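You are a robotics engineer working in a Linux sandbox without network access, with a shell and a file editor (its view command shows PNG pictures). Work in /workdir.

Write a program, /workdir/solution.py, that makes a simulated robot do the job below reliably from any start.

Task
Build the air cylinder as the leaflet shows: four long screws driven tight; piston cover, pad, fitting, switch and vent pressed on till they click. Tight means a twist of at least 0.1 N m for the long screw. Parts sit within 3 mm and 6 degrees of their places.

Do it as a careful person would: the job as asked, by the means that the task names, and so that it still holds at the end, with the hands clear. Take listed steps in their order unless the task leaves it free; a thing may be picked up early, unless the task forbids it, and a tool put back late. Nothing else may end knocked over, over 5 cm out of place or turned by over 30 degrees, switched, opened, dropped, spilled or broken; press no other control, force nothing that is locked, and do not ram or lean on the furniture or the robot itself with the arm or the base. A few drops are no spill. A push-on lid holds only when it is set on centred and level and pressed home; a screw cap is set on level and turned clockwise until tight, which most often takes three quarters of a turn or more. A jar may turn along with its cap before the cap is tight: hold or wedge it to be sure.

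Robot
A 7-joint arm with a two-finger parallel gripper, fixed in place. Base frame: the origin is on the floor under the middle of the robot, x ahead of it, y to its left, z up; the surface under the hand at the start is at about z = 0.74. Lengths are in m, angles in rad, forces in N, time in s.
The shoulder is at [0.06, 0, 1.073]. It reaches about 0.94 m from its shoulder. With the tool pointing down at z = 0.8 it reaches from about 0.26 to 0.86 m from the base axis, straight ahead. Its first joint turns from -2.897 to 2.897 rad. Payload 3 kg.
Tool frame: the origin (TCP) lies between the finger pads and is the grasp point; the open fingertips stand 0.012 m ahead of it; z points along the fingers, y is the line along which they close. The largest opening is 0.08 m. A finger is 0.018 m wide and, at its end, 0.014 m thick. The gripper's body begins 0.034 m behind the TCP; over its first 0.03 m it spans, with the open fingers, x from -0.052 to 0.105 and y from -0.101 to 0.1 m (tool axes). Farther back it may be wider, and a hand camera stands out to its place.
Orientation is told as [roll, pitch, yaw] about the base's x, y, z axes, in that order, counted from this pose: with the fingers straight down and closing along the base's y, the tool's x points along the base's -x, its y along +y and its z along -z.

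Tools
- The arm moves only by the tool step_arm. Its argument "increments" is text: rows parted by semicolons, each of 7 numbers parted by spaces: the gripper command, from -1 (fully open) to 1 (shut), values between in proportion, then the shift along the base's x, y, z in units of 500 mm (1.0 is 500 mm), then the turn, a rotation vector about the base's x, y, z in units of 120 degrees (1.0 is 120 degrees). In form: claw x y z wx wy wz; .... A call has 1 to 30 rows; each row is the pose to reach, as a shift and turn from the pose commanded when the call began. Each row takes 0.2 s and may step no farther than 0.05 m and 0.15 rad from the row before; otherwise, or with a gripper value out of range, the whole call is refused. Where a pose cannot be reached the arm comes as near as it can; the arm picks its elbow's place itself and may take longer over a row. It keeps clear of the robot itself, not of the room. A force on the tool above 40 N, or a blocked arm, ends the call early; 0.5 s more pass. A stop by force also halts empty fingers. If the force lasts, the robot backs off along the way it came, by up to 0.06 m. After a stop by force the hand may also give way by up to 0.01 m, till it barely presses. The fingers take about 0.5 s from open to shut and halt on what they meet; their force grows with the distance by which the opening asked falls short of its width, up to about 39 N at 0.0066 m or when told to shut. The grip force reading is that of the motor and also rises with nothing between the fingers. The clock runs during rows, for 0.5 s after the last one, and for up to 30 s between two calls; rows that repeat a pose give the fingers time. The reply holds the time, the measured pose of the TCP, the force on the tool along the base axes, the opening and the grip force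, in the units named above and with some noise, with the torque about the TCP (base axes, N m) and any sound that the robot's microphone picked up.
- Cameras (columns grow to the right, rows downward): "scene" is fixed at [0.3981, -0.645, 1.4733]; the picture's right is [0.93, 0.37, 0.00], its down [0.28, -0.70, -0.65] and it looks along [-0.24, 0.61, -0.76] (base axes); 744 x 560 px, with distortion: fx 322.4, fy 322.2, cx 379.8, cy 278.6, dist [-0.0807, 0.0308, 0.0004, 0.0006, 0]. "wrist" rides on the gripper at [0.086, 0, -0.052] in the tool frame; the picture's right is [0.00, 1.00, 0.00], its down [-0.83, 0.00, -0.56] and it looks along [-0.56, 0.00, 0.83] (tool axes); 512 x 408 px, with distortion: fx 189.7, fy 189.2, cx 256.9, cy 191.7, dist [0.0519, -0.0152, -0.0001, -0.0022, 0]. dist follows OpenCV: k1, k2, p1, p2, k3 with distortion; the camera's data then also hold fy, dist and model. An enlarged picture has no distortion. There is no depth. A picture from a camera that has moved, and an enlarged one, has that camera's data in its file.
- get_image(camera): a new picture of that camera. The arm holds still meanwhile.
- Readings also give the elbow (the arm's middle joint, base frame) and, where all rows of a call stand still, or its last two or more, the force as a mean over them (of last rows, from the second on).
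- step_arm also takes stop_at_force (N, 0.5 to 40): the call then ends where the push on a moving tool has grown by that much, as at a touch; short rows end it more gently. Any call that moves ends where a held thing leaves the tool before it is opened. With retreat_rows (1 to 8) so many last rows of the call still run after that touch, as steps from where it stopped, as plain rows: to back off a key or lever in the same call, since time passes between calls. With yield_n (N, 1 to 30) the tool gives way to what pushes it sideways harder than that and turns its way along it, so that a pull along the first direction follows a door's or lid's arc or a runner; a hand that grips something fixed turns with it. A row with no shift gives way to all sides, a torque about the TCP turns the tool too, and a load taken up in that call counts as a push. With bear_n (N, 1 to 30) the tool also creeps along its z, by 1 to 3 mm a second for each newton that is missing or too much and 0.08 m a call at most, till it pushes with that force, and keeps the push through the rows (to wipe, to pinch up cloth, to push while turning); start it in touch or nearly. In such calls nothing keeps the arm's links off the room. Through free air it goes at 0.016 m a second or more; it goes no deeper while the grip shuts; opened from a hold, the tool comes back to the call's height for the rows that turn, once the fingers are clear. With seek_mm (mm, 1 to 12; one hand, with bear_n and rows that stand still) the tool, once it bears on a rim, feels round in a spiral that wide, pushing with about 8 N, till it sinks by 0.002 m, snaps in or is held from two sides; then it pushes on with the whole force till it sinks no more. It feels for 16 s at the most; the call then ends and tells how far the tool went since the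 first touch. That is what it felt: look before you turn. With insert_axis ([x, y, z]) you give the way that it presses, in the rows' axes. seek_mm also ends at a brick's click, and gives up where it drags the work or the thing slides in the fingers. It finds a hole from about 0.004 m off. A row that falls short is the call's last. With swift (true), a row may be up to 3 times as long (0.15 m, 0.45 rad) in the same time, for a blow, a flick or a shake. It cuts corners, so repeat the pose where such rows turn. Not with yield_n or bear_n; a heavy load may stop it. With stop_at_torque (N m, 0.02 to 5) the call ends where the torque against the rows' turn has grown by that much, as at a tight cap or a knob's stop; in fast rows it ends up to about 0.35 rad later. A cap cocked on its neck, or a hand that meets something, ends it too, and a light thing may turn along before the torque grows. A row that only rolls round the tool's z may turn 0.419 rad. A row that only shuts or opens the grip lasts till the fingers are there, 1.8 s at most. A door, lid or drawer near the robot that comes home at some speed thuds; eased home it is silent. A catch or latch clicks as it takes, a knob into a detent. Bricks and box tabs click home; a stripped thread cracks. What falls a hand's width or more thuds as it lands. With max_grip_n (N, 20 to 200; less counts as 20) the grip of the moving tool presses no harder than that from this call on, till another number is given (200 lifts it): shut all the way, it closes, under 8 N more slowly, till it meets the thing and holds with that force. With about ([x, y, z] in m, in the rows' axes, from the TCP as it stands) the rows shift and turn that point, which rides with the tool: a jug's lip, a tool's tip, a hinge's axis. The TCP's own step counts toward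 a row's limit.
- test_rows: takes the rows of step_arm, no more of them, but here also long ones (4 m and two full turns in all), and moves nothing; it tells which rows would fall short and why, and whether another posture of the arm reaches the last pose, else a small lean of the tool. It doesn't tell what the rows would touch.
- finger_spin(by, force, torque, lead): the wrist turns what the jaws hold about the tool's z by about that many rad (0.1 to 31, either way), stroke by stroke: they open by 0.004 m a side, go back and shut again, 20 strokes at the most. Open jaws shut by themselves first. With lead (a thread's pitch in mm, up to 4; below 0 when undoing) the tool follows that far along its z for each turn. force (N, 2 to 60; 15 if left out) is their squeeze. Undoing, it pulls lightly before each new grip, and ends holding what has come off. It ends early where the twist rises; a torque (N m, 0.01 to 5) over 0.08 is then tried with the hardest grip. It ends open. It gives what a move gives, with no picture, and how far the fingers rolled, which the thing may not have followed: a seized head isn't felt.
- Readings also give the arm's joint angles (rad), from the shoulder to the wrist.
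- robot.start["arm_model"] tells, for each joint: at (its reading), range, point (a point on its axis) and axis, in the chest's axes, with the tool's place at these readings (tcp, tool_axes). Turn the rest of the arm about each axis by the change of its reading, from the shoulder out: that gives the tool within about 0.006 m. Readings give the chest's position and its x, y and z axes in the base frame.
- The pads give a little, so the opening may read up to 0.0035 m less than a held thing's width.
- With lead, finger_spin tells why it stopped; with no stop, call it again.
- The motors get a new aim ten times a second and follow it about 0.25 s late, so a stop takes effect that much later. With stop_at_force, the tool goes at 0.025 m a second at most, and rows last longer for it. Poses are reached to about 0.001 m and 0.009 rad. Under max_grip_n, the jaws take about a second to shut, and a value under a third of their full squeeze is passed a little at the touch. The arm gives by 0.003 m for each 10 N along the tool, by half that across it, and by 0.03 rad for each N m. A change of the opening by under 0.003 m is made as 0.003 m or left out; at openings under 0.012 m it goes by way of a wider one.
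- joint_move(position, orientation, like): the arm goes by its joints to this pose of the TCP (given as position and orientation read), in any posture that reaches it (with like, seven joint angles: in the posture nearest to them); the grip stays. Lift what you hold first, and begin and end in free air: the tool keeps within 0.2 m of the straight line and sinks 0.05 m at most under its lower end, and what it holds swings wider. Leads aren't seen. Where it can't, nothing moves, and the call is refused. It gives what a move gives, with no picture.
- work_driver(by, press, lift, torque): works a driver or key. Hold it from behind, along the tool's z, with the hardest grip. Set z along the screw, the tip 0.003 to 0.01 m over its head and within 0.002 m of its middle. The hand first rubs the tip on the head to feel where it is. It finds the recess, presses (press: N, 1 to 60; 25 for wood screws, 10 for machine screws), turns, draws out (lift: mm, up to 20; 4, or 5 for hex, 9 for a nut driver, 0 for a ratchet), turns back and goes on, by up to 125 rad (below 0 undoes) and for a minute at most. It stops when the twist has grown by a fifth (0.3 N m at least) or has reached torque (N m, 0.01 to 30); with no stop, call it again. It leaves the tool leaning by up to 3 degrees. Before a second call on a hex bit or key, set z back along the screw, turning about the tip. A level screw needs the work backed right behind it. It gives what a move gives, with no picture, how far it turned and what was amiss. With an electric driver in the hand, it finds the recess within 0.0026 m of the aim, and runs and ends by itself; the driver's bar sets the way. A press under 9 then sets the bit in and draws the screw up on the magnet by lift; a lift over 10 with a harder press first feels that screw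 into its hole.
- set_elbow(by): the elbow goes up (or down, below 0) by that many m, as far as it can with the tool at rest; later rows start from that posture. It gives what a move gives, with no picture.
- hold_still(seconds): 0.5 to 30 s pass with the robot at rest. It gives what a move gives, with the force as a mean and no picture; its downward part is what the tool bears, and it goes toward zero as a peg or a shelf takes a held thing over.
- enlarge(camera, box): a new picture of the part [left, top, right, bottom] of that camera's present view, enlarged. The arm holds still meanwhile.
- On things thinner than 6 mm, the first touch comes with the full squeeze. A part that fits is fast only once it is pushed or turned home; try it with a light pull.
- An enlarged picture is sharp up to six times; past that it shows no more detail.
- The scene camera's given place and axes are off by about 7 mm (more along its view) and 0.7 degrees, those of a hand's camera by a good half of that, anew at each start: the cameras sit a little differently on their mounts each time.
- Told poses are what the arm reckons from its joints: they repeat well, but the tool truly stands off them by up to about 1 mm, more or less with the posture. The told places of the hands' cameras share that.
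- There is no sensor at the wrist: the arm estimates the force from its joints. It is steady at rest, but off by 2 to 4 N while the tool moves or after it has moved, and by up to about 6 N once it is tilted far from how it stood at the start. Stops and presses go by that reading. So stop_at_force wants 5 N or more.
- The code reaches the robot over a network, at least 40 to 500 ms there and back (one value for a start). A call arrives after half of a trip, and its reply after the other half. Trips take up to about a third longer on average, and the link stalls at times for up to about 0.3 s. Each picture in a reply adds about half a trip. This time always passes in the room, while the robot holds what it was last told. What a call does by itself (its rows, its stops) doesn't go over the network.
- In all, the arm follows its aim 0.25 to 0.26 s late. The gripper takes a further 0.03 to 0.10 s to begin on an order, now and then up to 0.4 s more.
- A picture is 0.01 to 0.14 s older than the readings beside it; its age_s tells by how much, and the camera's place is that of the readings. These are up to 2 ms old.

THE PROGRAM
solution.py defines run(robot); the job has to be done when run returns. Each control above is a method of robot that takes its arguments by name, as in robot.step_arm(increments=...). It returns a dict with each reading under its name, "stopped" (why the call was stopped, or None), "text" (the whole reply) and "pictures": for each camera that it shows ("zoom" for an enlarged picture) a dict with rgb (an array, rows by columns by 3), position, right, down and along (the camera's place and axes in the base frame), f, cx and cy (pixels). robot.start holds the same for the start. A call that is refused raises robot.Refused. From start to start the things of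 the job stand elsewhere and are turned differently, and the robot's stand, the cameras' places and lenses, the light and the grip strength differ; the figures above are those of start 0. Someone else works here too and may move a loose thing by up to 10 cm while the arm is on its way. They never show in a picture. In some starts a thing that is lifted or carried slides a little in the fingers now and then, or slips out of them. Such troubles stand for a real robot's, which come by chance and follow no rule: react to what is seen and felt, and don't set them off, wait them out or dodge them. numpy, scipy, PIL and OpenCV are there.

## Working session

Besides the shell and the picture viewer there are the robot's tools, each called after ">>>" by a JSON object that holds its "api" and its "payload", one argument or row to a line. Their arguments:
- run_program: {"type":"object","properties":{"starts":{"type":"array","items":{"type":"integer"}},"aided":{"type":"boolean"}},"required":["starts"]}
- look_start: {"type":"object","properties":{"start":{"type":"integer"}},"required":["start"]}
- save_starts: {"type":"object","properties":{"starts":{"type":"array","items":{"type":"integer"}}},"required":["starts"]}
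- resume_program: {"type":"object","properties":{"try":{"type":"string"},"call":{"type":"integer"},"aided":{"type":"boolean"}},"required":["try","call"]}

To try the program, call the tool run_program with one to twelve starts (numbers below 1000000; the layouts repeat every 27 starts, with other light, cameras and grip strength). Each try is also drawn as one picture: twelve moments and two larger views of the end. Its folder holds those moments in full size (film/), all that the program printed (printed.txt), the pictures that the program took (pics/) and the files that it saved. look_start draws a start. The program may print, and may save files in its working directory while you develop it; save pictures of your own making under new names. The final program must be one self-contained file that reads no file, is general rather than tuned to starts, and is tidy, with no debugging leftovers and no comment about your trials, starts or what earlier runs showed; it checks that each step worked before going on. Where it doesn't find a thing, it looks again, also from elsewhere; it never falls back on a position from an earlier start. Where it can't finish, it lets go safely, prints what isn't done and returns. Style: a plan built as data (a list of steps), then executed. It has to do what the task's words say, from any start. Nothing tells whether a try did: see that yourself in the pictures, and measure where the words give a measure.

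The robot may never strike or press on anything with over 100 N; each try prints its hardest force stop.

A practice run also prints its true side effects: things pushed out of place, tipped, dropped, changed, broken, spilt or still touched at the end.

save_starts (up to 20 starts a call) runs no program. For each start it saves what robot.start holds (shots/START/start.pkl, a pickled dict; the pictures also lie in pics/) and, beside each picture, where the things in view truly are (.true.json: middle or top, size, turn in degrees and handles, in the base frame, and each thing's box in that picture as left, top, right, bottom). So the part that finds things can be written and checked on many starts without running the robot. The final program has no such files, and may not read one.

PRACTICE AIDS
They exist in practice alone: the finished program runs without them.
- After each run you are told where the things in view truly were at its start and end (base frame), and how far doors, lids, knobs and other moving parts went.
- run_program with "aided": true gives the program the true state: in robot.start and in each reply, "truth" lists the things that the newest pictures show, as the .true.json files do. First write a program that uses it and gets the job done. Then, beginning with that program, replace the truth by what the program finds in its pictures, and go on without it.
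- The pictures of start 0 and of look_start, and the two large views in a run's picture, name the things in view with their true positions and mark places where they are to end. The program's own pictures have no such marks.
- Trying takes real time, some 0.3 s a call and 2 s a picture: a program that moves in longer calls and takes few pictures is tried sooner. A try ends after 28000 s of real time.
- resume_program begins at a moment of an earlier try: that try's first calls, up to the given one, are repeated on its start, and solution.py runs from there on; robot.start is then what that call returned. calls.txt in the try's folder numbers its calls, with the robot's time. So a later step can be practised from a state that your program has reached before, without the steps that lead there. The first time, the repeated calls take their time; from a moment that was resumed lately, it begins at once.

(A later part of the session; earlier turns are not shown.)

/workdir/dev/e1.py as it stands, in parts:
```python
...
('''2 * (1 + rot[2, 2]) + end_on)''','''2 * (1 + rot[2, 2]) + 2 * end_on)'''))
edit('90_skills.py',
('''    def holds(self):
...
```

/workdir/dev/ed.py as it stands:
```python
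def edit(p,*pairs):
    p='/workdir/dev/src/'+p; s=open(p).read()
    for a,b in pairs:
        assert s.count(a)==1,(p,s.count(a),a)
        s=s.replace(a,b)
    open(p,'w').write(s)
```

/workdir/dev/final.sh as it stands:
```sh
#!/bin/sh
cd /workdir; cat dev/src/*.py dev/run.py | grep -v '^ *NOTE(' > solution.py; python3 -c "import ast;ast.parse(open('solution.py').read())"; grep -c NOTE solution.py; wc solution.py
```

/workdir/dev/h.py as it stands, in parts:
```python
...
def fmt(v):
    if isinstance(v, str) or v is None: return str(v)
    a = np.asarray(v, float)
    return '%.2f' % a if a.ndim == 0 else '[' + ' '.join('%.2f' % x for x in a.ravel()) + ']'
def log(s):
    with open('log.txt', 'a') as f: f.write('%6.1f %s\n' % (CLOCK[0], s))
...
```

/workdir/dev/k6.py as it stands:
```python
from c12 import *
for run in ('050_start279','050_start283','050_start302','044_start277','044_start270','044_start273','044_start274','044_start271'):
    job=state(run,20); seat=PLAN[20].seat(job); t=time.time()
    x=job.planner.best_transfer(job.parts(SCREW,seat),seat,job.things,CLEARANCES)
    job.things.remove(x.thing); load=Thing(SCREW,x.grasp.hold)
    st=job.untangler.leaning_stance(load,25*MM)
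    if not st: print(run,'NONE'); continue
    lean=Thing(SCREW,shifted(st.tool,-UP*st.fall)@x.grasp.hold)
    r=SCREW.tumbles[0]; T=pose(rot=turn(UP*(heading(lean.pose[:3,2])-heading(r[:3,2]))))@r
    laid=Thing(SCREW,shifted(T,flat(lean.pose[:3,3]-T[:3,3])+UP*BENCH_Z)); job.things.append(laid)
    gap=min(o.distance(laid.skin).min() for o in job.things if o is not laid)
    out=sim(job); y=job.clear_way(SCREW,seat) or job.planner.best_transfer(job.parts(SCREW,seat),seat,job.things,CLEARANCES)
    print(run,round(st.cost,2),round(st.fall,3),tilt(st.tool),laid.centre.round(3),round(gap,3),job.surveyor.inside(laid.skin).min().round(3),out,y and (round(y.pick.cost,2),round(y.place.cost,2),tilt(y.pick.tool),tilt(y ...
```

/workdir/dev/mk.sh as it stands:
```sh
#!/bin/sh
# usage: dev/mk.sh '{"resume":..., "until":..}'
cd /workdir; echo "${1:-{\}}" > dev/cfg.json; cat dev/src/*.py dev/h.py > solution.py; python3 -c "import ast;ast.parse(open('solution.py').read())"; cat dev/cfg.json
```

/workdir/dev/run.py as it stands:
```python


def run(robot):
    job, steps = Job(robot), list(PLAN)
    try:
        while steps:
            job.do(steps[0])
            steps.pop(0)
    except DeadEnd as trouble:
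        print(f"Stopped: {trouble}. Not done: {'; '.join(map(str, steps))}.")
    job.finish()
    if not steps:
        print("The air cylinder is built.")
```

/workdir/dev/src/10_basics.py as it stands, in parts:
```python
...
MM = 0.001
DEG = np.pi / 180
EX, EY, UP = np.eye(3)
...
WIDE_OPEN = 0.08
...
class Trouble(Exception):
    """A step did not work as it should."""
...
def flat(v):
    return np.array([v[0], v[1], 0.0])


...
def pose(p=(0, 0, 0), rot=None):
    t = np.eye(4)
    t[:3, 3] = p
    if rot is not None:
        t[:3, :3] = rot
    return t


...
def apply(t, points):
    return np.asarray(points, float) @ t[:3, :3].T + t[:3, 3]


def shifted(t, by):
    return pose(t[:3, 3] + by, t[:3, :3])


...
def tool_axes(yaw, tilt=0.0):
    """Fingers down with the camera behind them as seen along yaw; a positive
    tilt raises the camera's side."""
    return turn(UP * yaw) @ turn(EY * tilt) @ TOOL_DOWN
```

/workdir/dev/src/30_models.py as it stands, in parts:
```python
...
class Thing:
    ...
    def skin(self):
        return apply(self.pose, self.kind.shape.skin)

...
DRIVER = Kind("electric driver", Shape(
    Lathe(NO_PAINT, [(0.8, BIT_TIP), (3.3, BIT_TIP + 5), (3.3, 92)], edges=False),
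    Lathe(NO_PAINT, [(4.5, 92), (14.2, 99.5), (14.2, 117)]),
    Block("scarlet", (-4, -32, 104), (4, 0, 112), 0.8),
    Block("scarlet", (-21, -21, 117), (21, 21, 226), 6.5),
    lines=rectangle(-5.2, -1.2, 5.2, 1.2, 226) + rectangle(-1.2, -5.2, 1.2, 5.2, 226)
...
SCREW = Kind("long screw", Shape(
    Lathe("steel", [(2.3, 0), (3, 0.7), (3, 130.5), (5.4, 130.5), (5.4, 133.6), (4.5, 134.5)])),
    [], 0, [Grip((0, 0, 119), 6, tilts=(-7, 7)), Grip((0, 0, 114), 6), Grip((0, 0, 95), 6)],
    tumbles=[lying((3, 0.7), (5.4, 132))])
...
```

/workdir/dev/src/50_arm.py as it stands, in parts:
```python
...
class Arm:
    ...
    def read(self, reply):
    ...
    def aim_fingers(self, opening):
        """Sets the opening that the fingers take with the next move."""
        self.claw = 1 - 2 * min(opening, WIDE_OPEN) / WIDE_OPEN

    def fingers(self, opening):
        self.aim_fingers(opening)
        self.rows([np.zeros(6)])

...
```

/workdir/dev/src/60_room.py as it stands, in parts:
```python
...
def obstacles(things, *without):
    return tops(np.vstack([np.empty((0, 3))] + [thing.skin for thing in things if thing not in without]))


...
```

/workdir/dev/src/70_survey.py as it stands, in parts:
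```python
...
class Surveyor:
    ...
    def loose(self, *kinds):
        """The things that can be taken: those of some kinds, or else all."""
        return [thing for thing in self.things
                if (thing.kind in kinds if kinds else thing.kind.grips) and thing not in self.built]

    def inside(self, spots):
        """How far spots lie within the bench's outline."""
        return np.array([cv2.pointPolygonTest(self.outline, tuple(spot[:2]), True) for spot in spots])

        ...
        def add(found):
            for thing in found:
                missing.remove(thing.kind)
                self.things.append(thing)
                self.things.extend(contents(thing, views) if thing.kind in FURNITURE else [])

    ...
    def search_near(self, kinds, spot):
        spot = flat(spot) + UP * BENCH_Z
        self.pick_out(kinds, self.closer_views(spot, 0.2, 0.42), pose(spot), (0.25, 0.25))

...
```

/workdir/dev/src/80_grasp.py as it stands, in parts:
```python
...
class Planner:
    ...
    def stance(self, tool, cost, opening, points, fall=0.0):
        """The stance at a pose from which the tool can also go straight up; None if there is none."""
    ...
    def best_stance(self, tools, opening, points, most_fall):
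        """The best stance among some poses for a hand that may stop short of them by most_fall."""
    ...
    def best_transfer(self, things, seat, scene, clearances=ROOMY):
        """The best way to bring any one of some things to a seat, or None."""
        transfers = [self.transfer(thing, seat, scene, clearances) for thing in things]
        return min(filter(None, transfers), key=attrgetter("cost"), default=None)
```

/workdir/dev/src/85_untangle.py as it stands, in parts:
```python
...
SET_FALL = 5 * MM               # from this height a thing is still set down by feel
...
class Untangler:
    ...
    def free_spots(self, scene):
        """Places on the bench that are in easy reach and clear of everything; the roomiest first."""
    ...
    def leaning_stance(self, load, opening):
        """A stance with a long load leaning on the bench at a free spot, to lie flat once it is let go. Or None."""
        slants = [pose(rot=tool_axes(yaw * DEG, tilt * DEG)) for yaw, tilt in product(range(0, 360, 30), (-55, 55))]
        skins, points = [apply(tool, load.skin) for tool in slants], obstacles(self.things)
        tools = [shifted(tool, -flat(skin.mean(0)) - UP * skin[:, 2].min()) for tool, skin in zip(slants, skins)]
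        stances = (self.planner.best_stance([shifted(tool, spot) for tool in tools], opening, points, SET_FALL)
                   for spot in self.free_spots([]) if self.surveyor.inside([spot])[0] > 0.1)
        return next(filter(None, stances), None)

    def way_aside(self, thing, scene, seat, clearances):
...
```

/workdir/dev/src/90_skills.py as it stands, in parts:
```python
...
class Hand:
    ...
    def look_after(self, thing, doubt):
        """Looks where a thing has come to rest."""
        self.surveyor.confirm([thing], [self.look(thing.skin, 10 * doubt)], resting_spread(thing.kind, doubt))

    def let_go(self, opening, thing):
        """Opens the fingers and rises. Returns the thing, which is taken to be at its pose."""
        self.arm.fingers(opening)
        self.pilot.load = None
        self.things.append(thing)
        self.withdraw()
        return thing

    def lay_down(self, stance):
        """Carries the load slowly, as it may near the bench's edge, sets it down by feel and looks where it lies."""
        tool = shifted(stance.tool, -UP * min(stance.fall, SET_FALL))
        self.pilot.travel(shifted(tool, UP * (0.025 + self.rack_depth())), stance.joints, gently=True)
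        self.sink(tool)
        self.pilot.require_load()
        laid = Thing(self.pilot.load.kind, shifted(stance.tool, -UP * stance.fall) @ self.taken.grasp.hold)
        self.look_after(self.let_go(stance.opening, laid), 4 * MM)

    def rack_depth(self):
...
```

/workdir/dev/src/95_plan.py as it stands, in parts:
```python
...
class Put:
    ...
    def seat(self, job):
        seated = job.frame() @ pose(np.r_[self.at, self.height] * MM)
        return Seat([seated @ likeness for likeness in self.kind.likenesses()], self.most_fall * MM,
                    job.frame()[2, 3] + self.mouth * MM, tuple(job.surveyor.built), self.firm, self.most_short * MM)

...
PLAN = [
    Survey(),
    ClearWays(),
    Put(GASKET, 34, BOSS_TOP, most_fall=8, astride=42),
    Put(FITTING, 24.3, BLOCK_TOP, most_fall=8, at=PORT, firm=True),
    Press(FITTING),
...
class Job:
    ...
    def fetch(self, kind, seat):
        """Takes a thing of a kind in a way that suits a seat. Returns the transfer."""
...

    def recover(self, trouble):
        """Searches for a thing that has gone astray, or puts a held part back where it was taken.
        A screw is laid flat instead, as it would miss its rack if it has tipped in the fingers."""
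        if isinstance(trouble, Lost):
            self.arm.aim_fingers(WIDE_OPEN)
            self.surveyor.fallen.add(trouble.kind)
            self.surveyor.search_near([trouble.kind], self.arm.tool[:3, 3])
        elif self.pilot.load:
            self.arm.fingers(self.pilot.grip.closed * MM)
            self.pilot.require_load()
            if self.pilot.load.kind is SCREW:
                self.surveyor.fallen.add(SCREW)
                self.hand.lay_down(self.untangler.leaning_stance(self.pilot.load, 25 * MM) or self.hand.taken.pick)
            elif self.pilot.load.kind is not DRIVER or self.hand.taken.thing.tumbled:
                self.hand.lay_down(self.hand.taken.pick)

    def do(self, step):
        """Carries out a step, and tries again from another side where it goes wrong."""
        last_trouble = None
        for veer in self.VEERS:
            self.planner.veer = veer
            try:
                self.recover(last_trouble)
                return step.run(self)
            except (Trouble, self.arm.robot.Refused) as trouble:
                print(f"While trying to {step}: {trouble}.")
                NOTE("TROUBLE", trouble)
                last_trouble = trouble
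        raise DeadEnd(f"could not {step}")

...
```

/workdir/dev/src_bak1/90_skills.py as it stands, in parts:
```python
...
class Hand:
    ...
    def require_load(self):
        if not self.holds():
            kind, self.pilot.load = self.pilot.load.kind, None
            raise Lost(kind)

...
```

```bash
cd /workdir; cat > dev/xscr.py <<'EOF'
step = next(s for s in PLAN if isinstance(s, Put) and s.kind is SCREW)
job.fetch(SCREW, step.seat(job))
job.recover(Trouble('x'))
log('screws now: ' + '; '.join(fmt(t.centre * 1000) + ' up=%.2f' % t.pose[2, 2] for t in job.surveyor.loose(SCREW)))
ways = [job.planner.best_transfer([t], step.seat(job), job.things) for t in job.surveyor.loose(SCREW) if t.tumbled]
log('ways %s' % [bool(w) for w in ways])
EOF
dev/mk.sh '{"resume":"/workdir/runs/050_start279/state01.pkl","until":1,"exec":"/workdir/dev/xscr.py"}'; grep "STATE 1 " runs/050_start279/log.txt
```

```text
{"resume":"/workdir/runs/050_start279/state01.pkl","until":1,"exec":"/workdir/dev/xscr.py"}
  31.5 == STATE 1 call 22 real 90: move aside the parts that would be hard to get at
```

>>> {"api": "resume_program", "payload": {
  "try": "050_start279",
  "call": 22
}}

```text
start 279: the program ran to its end; ended at 65 s after 19 calls; force stops 0; side effects: none; picture: runs/054_start279/film.png
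truly, at the start (base frame, m): piston rod middle [0.298, 0.433, 0.818], turned 166.0 degrees; piston seal middle [0.398, 0.182, 0.744], turned 67.0 degrees; magnet ring middle [0.119, 0.405, 0.744], turned 49.0 degrees; piston seal middle [0.187, 0.375, 0.744], turned 19.0 degrees; return spring middle [0.101, 0.475, 0.76], turned -69.0 degrees; bumper ring middle [0.48, 0.423, 0.744], turned 97.0 degrees; barrel gasket middle [0.299, 0.318, 0.758], turned -43.0 degrees; cylinder barrel middle [0.542, 0.382, 0.79], turned -153.0 degrees; front cap middle [0.437, 0.176, 0.753], turned 57.0 degrees; rod bush middle [0.653, 0.255, 0.751], turned -155.0 degrees; wiper ring middle [0.808, -0.132, 0.744], turned -72.0 degrees; piston cover middle [0.086, 0.551, 0.744], turned 71.0 degrees; stopper pad middle [0.618, -0.026, 0.751], turned -132.0 degrees; air fitting middle [0.174, 0.518, 0.748], turned 14.0 degrees; vent filter middle [0.203, 0.642, 0.748], turned 133.0 degrees; piston switch middle [0.38, 0.491, 0.775], turned -38.0 degrees
truly, at the end (base frame, m): piston rod middle [0.298, 0.433, 0.818], turned 166.0 degrees; piston seal middle [0.398, 0.182, 0.744], turned 67.0 degrees; magnet ring middle [0.119, 0.405, 0.744], turned 49.0 degrees; piston seal middle [0.187, 0.375, 0.744], turned 19.0 degrees; return spring middle [0.101, 0.475, 0.76], turned -69.0 degrees; bumper ring middle [0.48, 0.423, 0.744], turned 97.0 degrees; barrel gasket middle [0.299, 0.318, 0.758], turned -43.0 degrees; cylinder barrel middle [0.542, 0.382, 0.79], turned -153.0 degrees; front cap middle [0.437, 0.176, 0.753], turned 57.0 degrees; rod bush middle [0.653, 0.255, 0.751], turned -155.0 degrees; wiper ring middle [0.808, -0.132, 0.744], turned -72.0 degrees; piston cover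 middle [0.086, 0.551, 0.744], turned 71.0 degrees; stopper pad middle [0.618, -0.026, 0.751], turned -132.0 degrees; air fitting middle [0.174, 0.518, 0.748], turned 14.0 degrees; vent filter middle [0.204, 0.642, 0.748], turned 124.0 degrees; piston switch middle [0.38, 0.491, 0.775], turned -38.0 degrees
real 52 s {'joint_move': [3.0, 6.0], 'enlarge': [3.0, 4.0], 'step_arm': [13.0, 40.0]} cpu 2
```

```bash
cd /workdir; cat runs/054_start279/log.txt
```

```text
   0.0 rehearsed long screw cost=[0.00 0.04]
   0.0 plan long screw cost=[0.00 0.04] fall=0.00 tilt=[-0.00 0.01]
  35.0   confirm long screw score=0.55 shift=[-0.61 0.50 -0.00]
  35.0   confirm long screw score=0.47 shift=[-0.62 0.45 -0.01]
  35.0   confirm long screw score=0.52 shift=[-0.76 0.59 -0.02]
  35.0   confirm long screw score=0.55 shift=[-0.86 0.70 -0.02]
  35.0   confirm pad score=0.46 shift=[-0.48 0.62 0.00]
  35.0   confirm wiper score=0.43 shift=[-0.50 0.89 -0.00]
  36.8   confirm long screw score=0.38 shift=[-0.02 0.45 -0.13] #1
  41.4 grip long screw short=0.41 opening=4.00 width=6.00
  60.9   confirm long screw score=0.34 shift=[-2.47 -1.97 0.18]
  60.9 screws now: [638.03 50.47 815.30] up=1.00; [702.99 4.08 815.44] up=1.00; [735.44 -19.05 815.51] up=1.00; [131.69 610.33 780.68] up=0.58
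  60.9 ways [True, True, True, True]
  60.9 == STATE 1 call 40 real 50: end
```

View /workdir/runs/054_start279/film.png

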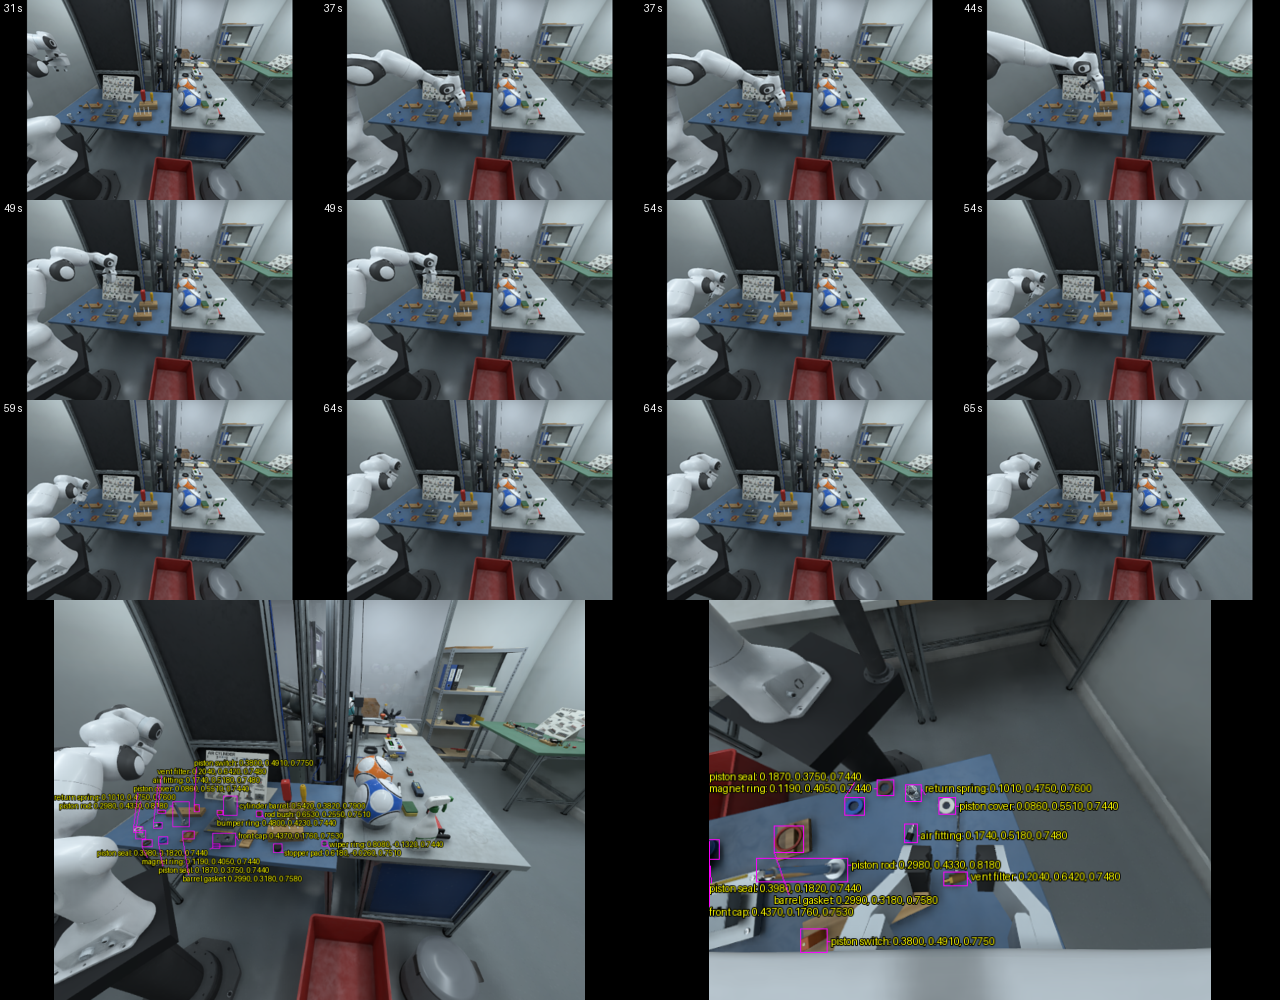

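```bash
cd /workdir; ls runs/054_start279/pics runs/054_start279/film; cat runs/054_start279/calls.txt | tail -22; grep -n "def confirm" -A32 dev/src/70_survey.py; grep -n "def resting_spread" -A12 dev/src/*.py; grep -n "def free_spots" -A16 dev/src/85_untangle.py; grep -n "def revisit" -A14 dev/src/70_survey.py
```

```text
runs/054_start279/film:
00_31s.png
01_37s.png
02_37s.png
03_44s.png
04_49s.png
05_49s.png
06_54s.png
07_54s.png
08_59s.png
09_64s.png
10_64s.png
11_65s.png

runs/054_start279/pics:
028_zoom.json
028_zoom.png
030_zoom.json
030_zoom.png
033_zoom.json
033_zoom.png
051_zoom.json
051_zoom.png
20 29.2 s enlarge
21 31.5 s joint_move
22 31.6 s enlarge
23 35.0 s joint_move
24 35.2 s enlarge
25 36.8 s step_arm
26 37.0 s enlarge
27 38.5 s step_arm
28 40.4 s step_arm
29 41.4 s step_arm
30 43.7 s step_arm
31 44.6 s step_arm
32 47.4 s step_arm
33 48.7 s joint_move
34 51.7 s step_arm
35 52.8 s joint_move
36 54.3 s step_arm
37 58.4 s step_arm
38 59.5 s step_arm
39 60.9 s step_arm
40 61.1 s enlarge
41 64.5 s step_arm
165:    def confirm(self, things, views, spread):
166-        """Measures things anew in some views, and searches for those that aren't there any more."""
167-        gone = []
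168-        for thing in things:
169-            score, seen = self.find_again(thing, views, spread)
170-            NOTE("  confirm", thing.kind.name, score=score, shift=(seen.centre - thing.centre) / MM, view=views[-1] if len(views) > 1 or score < 0.15 else None, things=[seen])
171-            if score > self.LEAST_SCORE:
172-                thing.pose = seen.pose
173-            else:
174-                gone.append(thing)
175-        for thing in gone:
176-            self.things.remove(thing)
177-        if gone:
178-            self.search_near([thing.kind for thing in gone], gone[0].centre)
179-        for thing in gone:
180-            for found in self.loose(thing.kind):
181-                if length(found.centre - thing.centre) < 5 * MM:
182-                    thing.pose, self.things[self.things.index(found)] = found.pose, thing
183-
184-    def pinpoint(self, thing, earlier, close):
185-        """Measures a thing in a close view and, if it has not moved since, in an earlier one."""
186-        spread = np.maximum(resting_spread(thing.kind, 1.5 * MM), MM)
187-        stayed = verified(thing, [close], spread, self.others(thing))[0] > self.LEAST_SCORE
188-        self.confirm([thing], [earlier, close] if stayed else [close], spread)
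189-
190-    def revisit(self, thing):
191-        """Takes a closer look at a thing and at the loose ones about it, and gives it up if it stays doubtful."""
192-        near = [other for other in self.loose() if other.distance(thing.centre) < 0.08]
193-        views, spread = self.closer_views(thing.centre, 0.16, 0.36), [3 * MM, 3 * MM, MM, 0.03, 0.03, 0.06]
194-        self.confirm(near, views, spread)
195-        if thing in self.things and verified(thing, views, spread, self.others(thing))[0] < self.SURE_SCORE:
196-            self.things.remove(thing)
197-
dev/src/45_finding.py:211:def resting_spread(kind, shift):
dev/src/45_finding.py-212-    return [shift, shift, kind.rise, kind.lean, kind.lean, min(0.15, 1.5 * shift / kind.shape.radius)]
dev/src/45_finding.py-213-
dev/src/45_finding.py-214-
dev/src/45_finding.py-215-def verified(thing, views, spread, screens):
dev/src/45_finding.py-216-    """A thing measured in some views, though not sunk into the bench, with a score for how well
dev/src/45_finding.py-217-    edges and paints bear it out: (score, thing)."""
dev/src/45_finding.py-218-    thing, support = measure(thing, views, spread, screens)
dev/src/45_finding.py-219-    score = support * PaintTest(thing, views, screens).scores([thing.pose])[0]
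dev/src/45_finding.py-220-    return score, Thing(thing.kind, shifted(thing.pose, UP * max(0.0, BENCH_Z - thing.skin[:, 2].min())))
dev/src/45_finding.py-221-
dev/src/45_finding.py-222-
dev/src/45_finding.py-223-def hole_score(thing, views, screens):
30:    def free_spots(self, scene):
31-        """Places on the bench that are in easy reach and clear of everything; the roomiest first."""
32-        spots = np.array([flat(self.chain.shoulder) + reach * turn(UP * yaw)[:, 0] + UP * BENCH_Z
33-                          for reach in np.arange(0.44, 0.73, 0.02) for yaw in np.arange(-np.pi, np.pi, 0.035)])
34-        spots = spots[self.surveyor.inside(spots) > 0.07]
35-        rooms = self.rooms(spots, obstacles(dict.fromkeys(self.things + scene))[::3])
36-        for _ in range(6):
37-            spot = spots[rooms.argmax()]
38-            rooms[np.linalg.norm(spots - spot, axis=1) < 0.06] = -1
39-            yield spot
40-
41-    def leaning_stance(self, load, opening):
42-        """A stance with a long load leaning on the bench at a free spot, to lie flat once it is let go. Or None."""
43-        slants = [pose(rot=tool_axes(yaw * DEG, tilt * DEG)) for yaw, tilt in product(range(0, 360, 30), (-55, 55))]
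44-        skins, points = [apply(tool, load.skin) for tool in slants], obstacles(self.things)
45-        tools = [shifted(tool, -flat(skin.mean(0)) - UP * skin[:, 2].min()) for tool, skin in zip(slants, skins)]
46-        stances = (self.planner.best_stance([shifted(tool, spot) for tool in tools], opening, points, SET_FALL)
190:    def revisit(self, thing):
191-        """Takes a closer look at a thing and at the loose ones about it, and gives it up if it stays doubtful."""
192-        near = [other for other in self.loose() if other.distance(thing.centre) < 0.08]
193-        views, spread = self.closer_views(thing.centre, 0.16, 0.36), [3 * MM, 3 * MM, MM, 0.03, 0.03, 0.06]
194-        self.confirm(near, views, spread)
195-        if thing in self.things and verified(thing, views, spread, self.others(thing))[0] < self.SURE_SCORE:
196-            self.things.remove(thing)
197-
198-    def review(self, view):
199-        """Brings the loose things that a view shows well up to date."""
200-        shown = [thing for thing in self.loose() if view.shows(
201-            thing.skin[thing.skin[:, 2] > thing.centre[2]], in_line(self.others(thing), thing, view)).mean() > 0.7]
202-        self.confirm(shown, [view], [2 * MM, 2 * MM, 0.3 * MM, 0.01, 0.01, 0.03])
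```

View /workdir/runs/054_start279/pics/051_zoom.png

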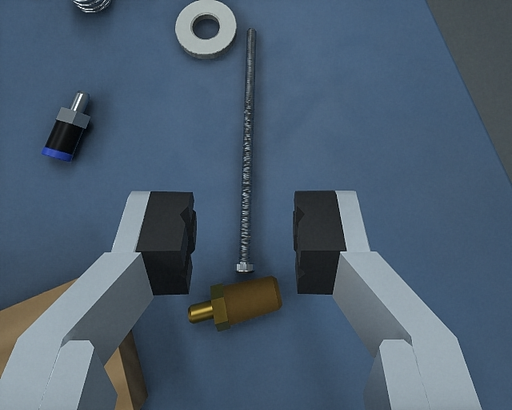

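View /workdir/runs/054_start279/film/11_65s.png

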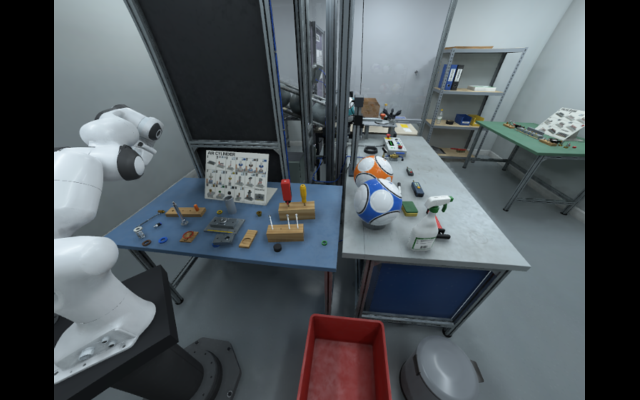

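```bash
cd /workdir; export OMP_NUM_THREADS=1 OPENBLAS_NUM_THREADS=1; python3 - <<'EOF'
import sys
sys.path.insert(0,'dev'); from ed import edit
s=open('dev/src/85_untangle.py').read()
a=s.index("    def leaning_stance"); b=s.index("        return next(filter(None, stances), None)\n",a)+len("        return next(filter(None, stances), None)\n")
s=s[:a]+'''    def leaning_stance(self, load, opening):
        """A stance with a long load leaning on the bench, where it has most room to lie once it is let go. Or None."""
        slants = [pose(rot=tool_axes(yaw * DEG, tilt * DEG)) for yaw, tilt in product(range(0, 360, 30), (-55, 55))]
        skins, points = [apply(tool, load.skin) for tool in slants], obstacles(self.things)
        tools = [shifted(tool, spot - flat(skin.mean(0)) - UP * skin[:, 2].min()) for spot in self.free_spots([])
                 if self.surveyor.inside([spot])[0] > 0.1 for tool, skin in zip(slants, skins)]
        ground = cKDTree(points[:, :2])
        tools.sort(key=lambda tool: -ground.query(apply(tool, load.skin[::5])[:, :2])[0].min())
        return next(filter(None, (self.planner.best_stance([tool], opening, points, SET_FALL) for tool in tools)), None)
'''+s[b:]
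open('dev/src/85_untangle.py','w').write(s)
edit('90_skills.py',('''    def lay_down(self, stance):
        """Carries the load slowly, as it may near the bench's edge, sets it down by feel and looks where it lies."""
''','''    def release(self, stance):
        """Carries the load slowly, as it may near the bench's edge, and sets it down by feel. Returns the thing."""
'''),('''        self.look_after(self.let_go(stance.opening, laid), 4 * MM)
''','''        return self.let_go(stance.opening, laid)

    def lay_down(self, stance):
        self.look_after(self.release(stance), 4 * MM)
'''))
s=open('dev/src/95_plan.py').read()
a=s.index("    def recover"); b=s.index("    def do(self")
s=s[:a]+'''    def search_fallen(self, kind):
        self.arm.aim_fingers(WIDE_OPEN)
        self.surveyor.fallen.add(kind)
        self.surveyor.search_near([kind], self.arm.tool[:3, 3])

    def recover(self, trouble):
        """Searches for a thing that has gone astray, or puts a held part back where it was taken.
        A screw is laid flat instead, as it would miss its rack if it has tipped in the fingers."""
        load = self.pilot.load
        if isinstance(trouble, Lost):
            self.search_fallen(trouble.kind)
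        elif load:
            self.arm.fingers(self.pilot.grip.closed * MM)
            self.pilot.require_load()
            leaning = load.kind is SCREW and self.untangler.leaning_stance(load, 25 * MM)
            if leaning:
                self.things.remove(self.hand.release(leaning))
                self.search_fallen(SCREW)
            elif load.kind is not DRIVER or self.hand.taken.thing.tumbled:
                self.hand.lay_down(self.hand.taken.pick)

'''+s[b:]
open('dev/src/95_plan.py','w').write(s)
EOF
grep -n "def search_near" -A22 dev/src/70_survey.py; timeout 60 python3 dev/k6.py 2>&1 | tail -12; dev/mk.sh '{"resume":"/workdir/runs/050_start279/state01.pkl","until":1,"exec":"/workdir/dev/xscr.py"}'
```

```text
140:    def search_near(self, kinds, spot):
141-        spot = flat(spot) + UP * BENCH_Z
142-        self.pick_out(kinds, self.closer_views(spot, 0.2, 0.42), pose(spot), (0.25, 0.25))
143-
144-    def survey(self):
145-        views = self.overviews() if self.built else self.calibrate()
146-        self.things[:], self.built = [self.fixture], [self.fixture]
147-        self.outline = Sweep(views, *self.whole_bench()).outline()[:, :2].astype(np.float32)
148-        missing = self.search_bench(list(FURNITURE), views)
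149-        if missing:
150-            raise Trouble(f"the {missing[0].name} is not to be seen")
151-        self.search_bench(LOOSE, views)
152-
153-    def find_again(self, thing, views, spread):
154-        """A thing as the views show it, with its score: where it was or, if that fits clearly better, nearby."""
155-        others = self.others(thing)
156-        score, seen = recognised(thing, views, spread, others)
157-        if score < 0.28:
158-            sweep = Sweep(views, pose(flat(thing.centre) + UP * BENCH_Z), (0.16, 0.16), others, self.fallen)
159-            for finding in findings(thing.kind, sweep, 2)[:1]:
160-                NOTE("  nearby", thing.kind.name, here=score, there=finding[0], shift=(finding[1].centre - thing.centre) / MM)
161-                if finding[0] > max(self.FAIR_SCORE, 1.7 * score):
162-                    return finding
050_start279 0.61 0.0 55 [0.07  0.586 0.744] 0.125 0.039 [] (np.float64(0.56), np.float64(1.5), -1, -90) 2
050_start283 0.91 0.0 55 [0.23  0.54  0.744] 0.108 0.083 [] (np.float64(0.51), np.float64(2.23), -1, -90) 2
050_start302 1.6 0.0 -55 [0.229 0.559 0.744] 0.081 0.071 [] (np.float64(0.58), np.float64(2.31), -1, -90) 3
044_start277 NONE
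044_start270 0.26 0.0 -55 [0.261 0.542 0.744] 0.098 0.104 [] (np.float64(0.67), np.float64(1.49), 1, 90) 2
044_start273 0.23 0.0 -55 [0.565 0.506 0.744] 0.096 0.215 [] (np.float64(0.66), np.float64(2.3), 1, 90) 2
044_start274 0.85 0.0 -55 [0.351 0.652 0.744] 0.073 0.238 [] (np.float64(2.15), np.float64(2.8), 29, -60) 3
044_start271 2.02 0.0 55 [0.126 0.71  0.744] 0.074 0.093 [] (np.float64(0.51), np.float64(1.49), 1, 90) 1
{"resume":"/workdir/runs/050_start279/state01.pkl","until":1,"exec":"/workdir/dev/xscr.py"}
```

>>> {"api": "resume_program", "payload": {
  "try": "050_start279",
  "call": 22
}}

```text
start 279: the program ran to its end; ended at 71 s after 23 calls; force stops 0; side effects: none; picture: runs/055_start279/film.png
truly, at the start (base frame, m): piston rod middle [0.298, 0.433, 0.818], turned 166.0 degrees; piston seal middle [0.398, 0.182, 0.744], turned 67.0 degrees; magnet ring middle [0.119, 0.405, 0.744], turned 49.0 degrees; piston seal middle [0.187, 0.375, 0.744], turned 19.0 degrees; return spring middle [0.101, 0.475, 0.76], turned -69.0 degrees; bumper ring middle [0.48, 0.423, 0.744], turned 97.0 degrees; barrel gasket middle [0.299, 0.318, 0.758], turned -43.0 degrees; cylinder barrel middle [0.542, 0.382, 0.79], turned -153.0 degrees; front cap middle [0.437, 0.176, 0.753], turned 57.0 degrees; rod bush middle [0.653, 0.255, 0.751], turned -155.0 degrees; wiper ring middle [0.808, -0.132, 0.744], turned -72.0 degrees; piston cover middle [0.086, 0.551, 0.744], turned 71.0 degrees; stopper pad middle [0.618, -0.026, 0.751], turned -132.0 degrees; air fitting middle [0.174, 0.518, 0.748], turned 14.0 degrees; vent filter middle [0.203, 0.642, 0.748], turned 133.0 degrees; piston switch middle [0.38, 0.491, 0.775], turned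 -38.0 degrees
truly, at the end (base frame, m): piston rod middle [0.298, 0.433, 0.818], turned 166.0 degrees; piston seal middle [0.398, 0.182, 0.744], turned 67.0 degrees; magnet ring middle [0.119, 0.405, 0.744], turned 49.0 degrees; piston seal middle [0.187, 0.375, 0.744], turned 19.0 degrees; return spring middle [0.101, 0.475, 0.76], turned -69.0 degrees; bumper ring middle [0.48, 0.423, 0.744], turned 97.0 degrees; barrel gasket middle [0.299, 0.318, 0.758], turned -43.0 degrees; cylinder barrel middle [0.542, 0.382, 0.79], turned -153.0 degrees; front cap middle [0.437, 0.176, 0.753], turned 57.0 degrees; rod bush middle [0.653, 0.255, 0.751], turned -155.0 degrees; wiper ring middle [0.808, -0.132, 0.744], turned -72.0 degrees; piston cover middle [0.086, 0.551, 0.744], turned 71.0 degrees; stopper pad middle [0.618, -0.026, 0.751], turned -132.0 degrees; air fitting middle [0.174, 0.518, 0.748], turned 14.0 degrees; vent filter middle [0.203, 0.642, 0.748], turned 133.0 degrees; piston switch middle [0.38, 0.491, 0.775], turned -38.0 degrees
real 83 s {'joint_move': [5.0, 18.0], 'enlarge': [4.0, 6.0], 'step_arm': [14.0, 54.0]} cpu 4
```

```bash
cd /workdir; cat runs/055_start279/log.txt; ls runs/055_start279/pics
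```

```text
   0.0 rehearsed long screw cost=[0.00 0.04]
   0.0 plan long screw cost=[0.00 0.04] fall=0.00 tilt=[-0.00 0.01]
  35.0   confirm long screw score=0.54 shift=[-0.61 0.54 -0.01]
  35.0   confirm long screw score=0.46 shift=[-0.66 0.56 -0.01]
  35.0   confirm long screw score=0.50 shift=[-0.75 0.63 -0.02]
  35.0   confirm long screw score=0.57 shift=[-0.87 0.74 -0.03]
  35.0   confirm pad score=0.45 shift=[-0.47 0.66 0.00]
  35.0   confirm wiper score=0.43 shift=[-0.43 0.92 -0.00]
  37.0   confirm long screw score=0.40 shift=[-0.08 0.33 -0.25] #1
  41.8 grip long screw short=-0.58 opening=4.00 width=6.00
  62.5    step_arm: stopped=None F=[1.20 -0.50 -1.80] heard=thud
  70.5   found long screw score=0.39 at=[319.91 670.04 744.13]
  70.5 screws now: [638.03 50.50 815.30] up=1.00; [703.00 4.12 815.44] up=1.00; [735.44 -19.01 815.51] up=1.00; [319.91 670.04 744.13] up=0.02
  70.5 ways [True, True, True, True]
  70.5 == STATE 1 call 45 real 83: end
028_zoom.json
028_zoom.png
030_zoom.json
030_zoom.png
033_zoom.json
033_zoom.png
055_zoom.json
055_zoom.png
057_zoom.json
057_zoom.png
```

```bash
cd /workdir; dev/final.sh; awk 'length>120' solution.py; python3 -m pyflakes solution.py 2>&1 | head; grep -n "open(\|pickle\|truth" solution.py; cp solution.py dev/final_056.py; cp -r dev/src dev/src_bak10
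```

```text
0
  2665  16459 134227 solution.py
python3.13: No module named pyflakes
```

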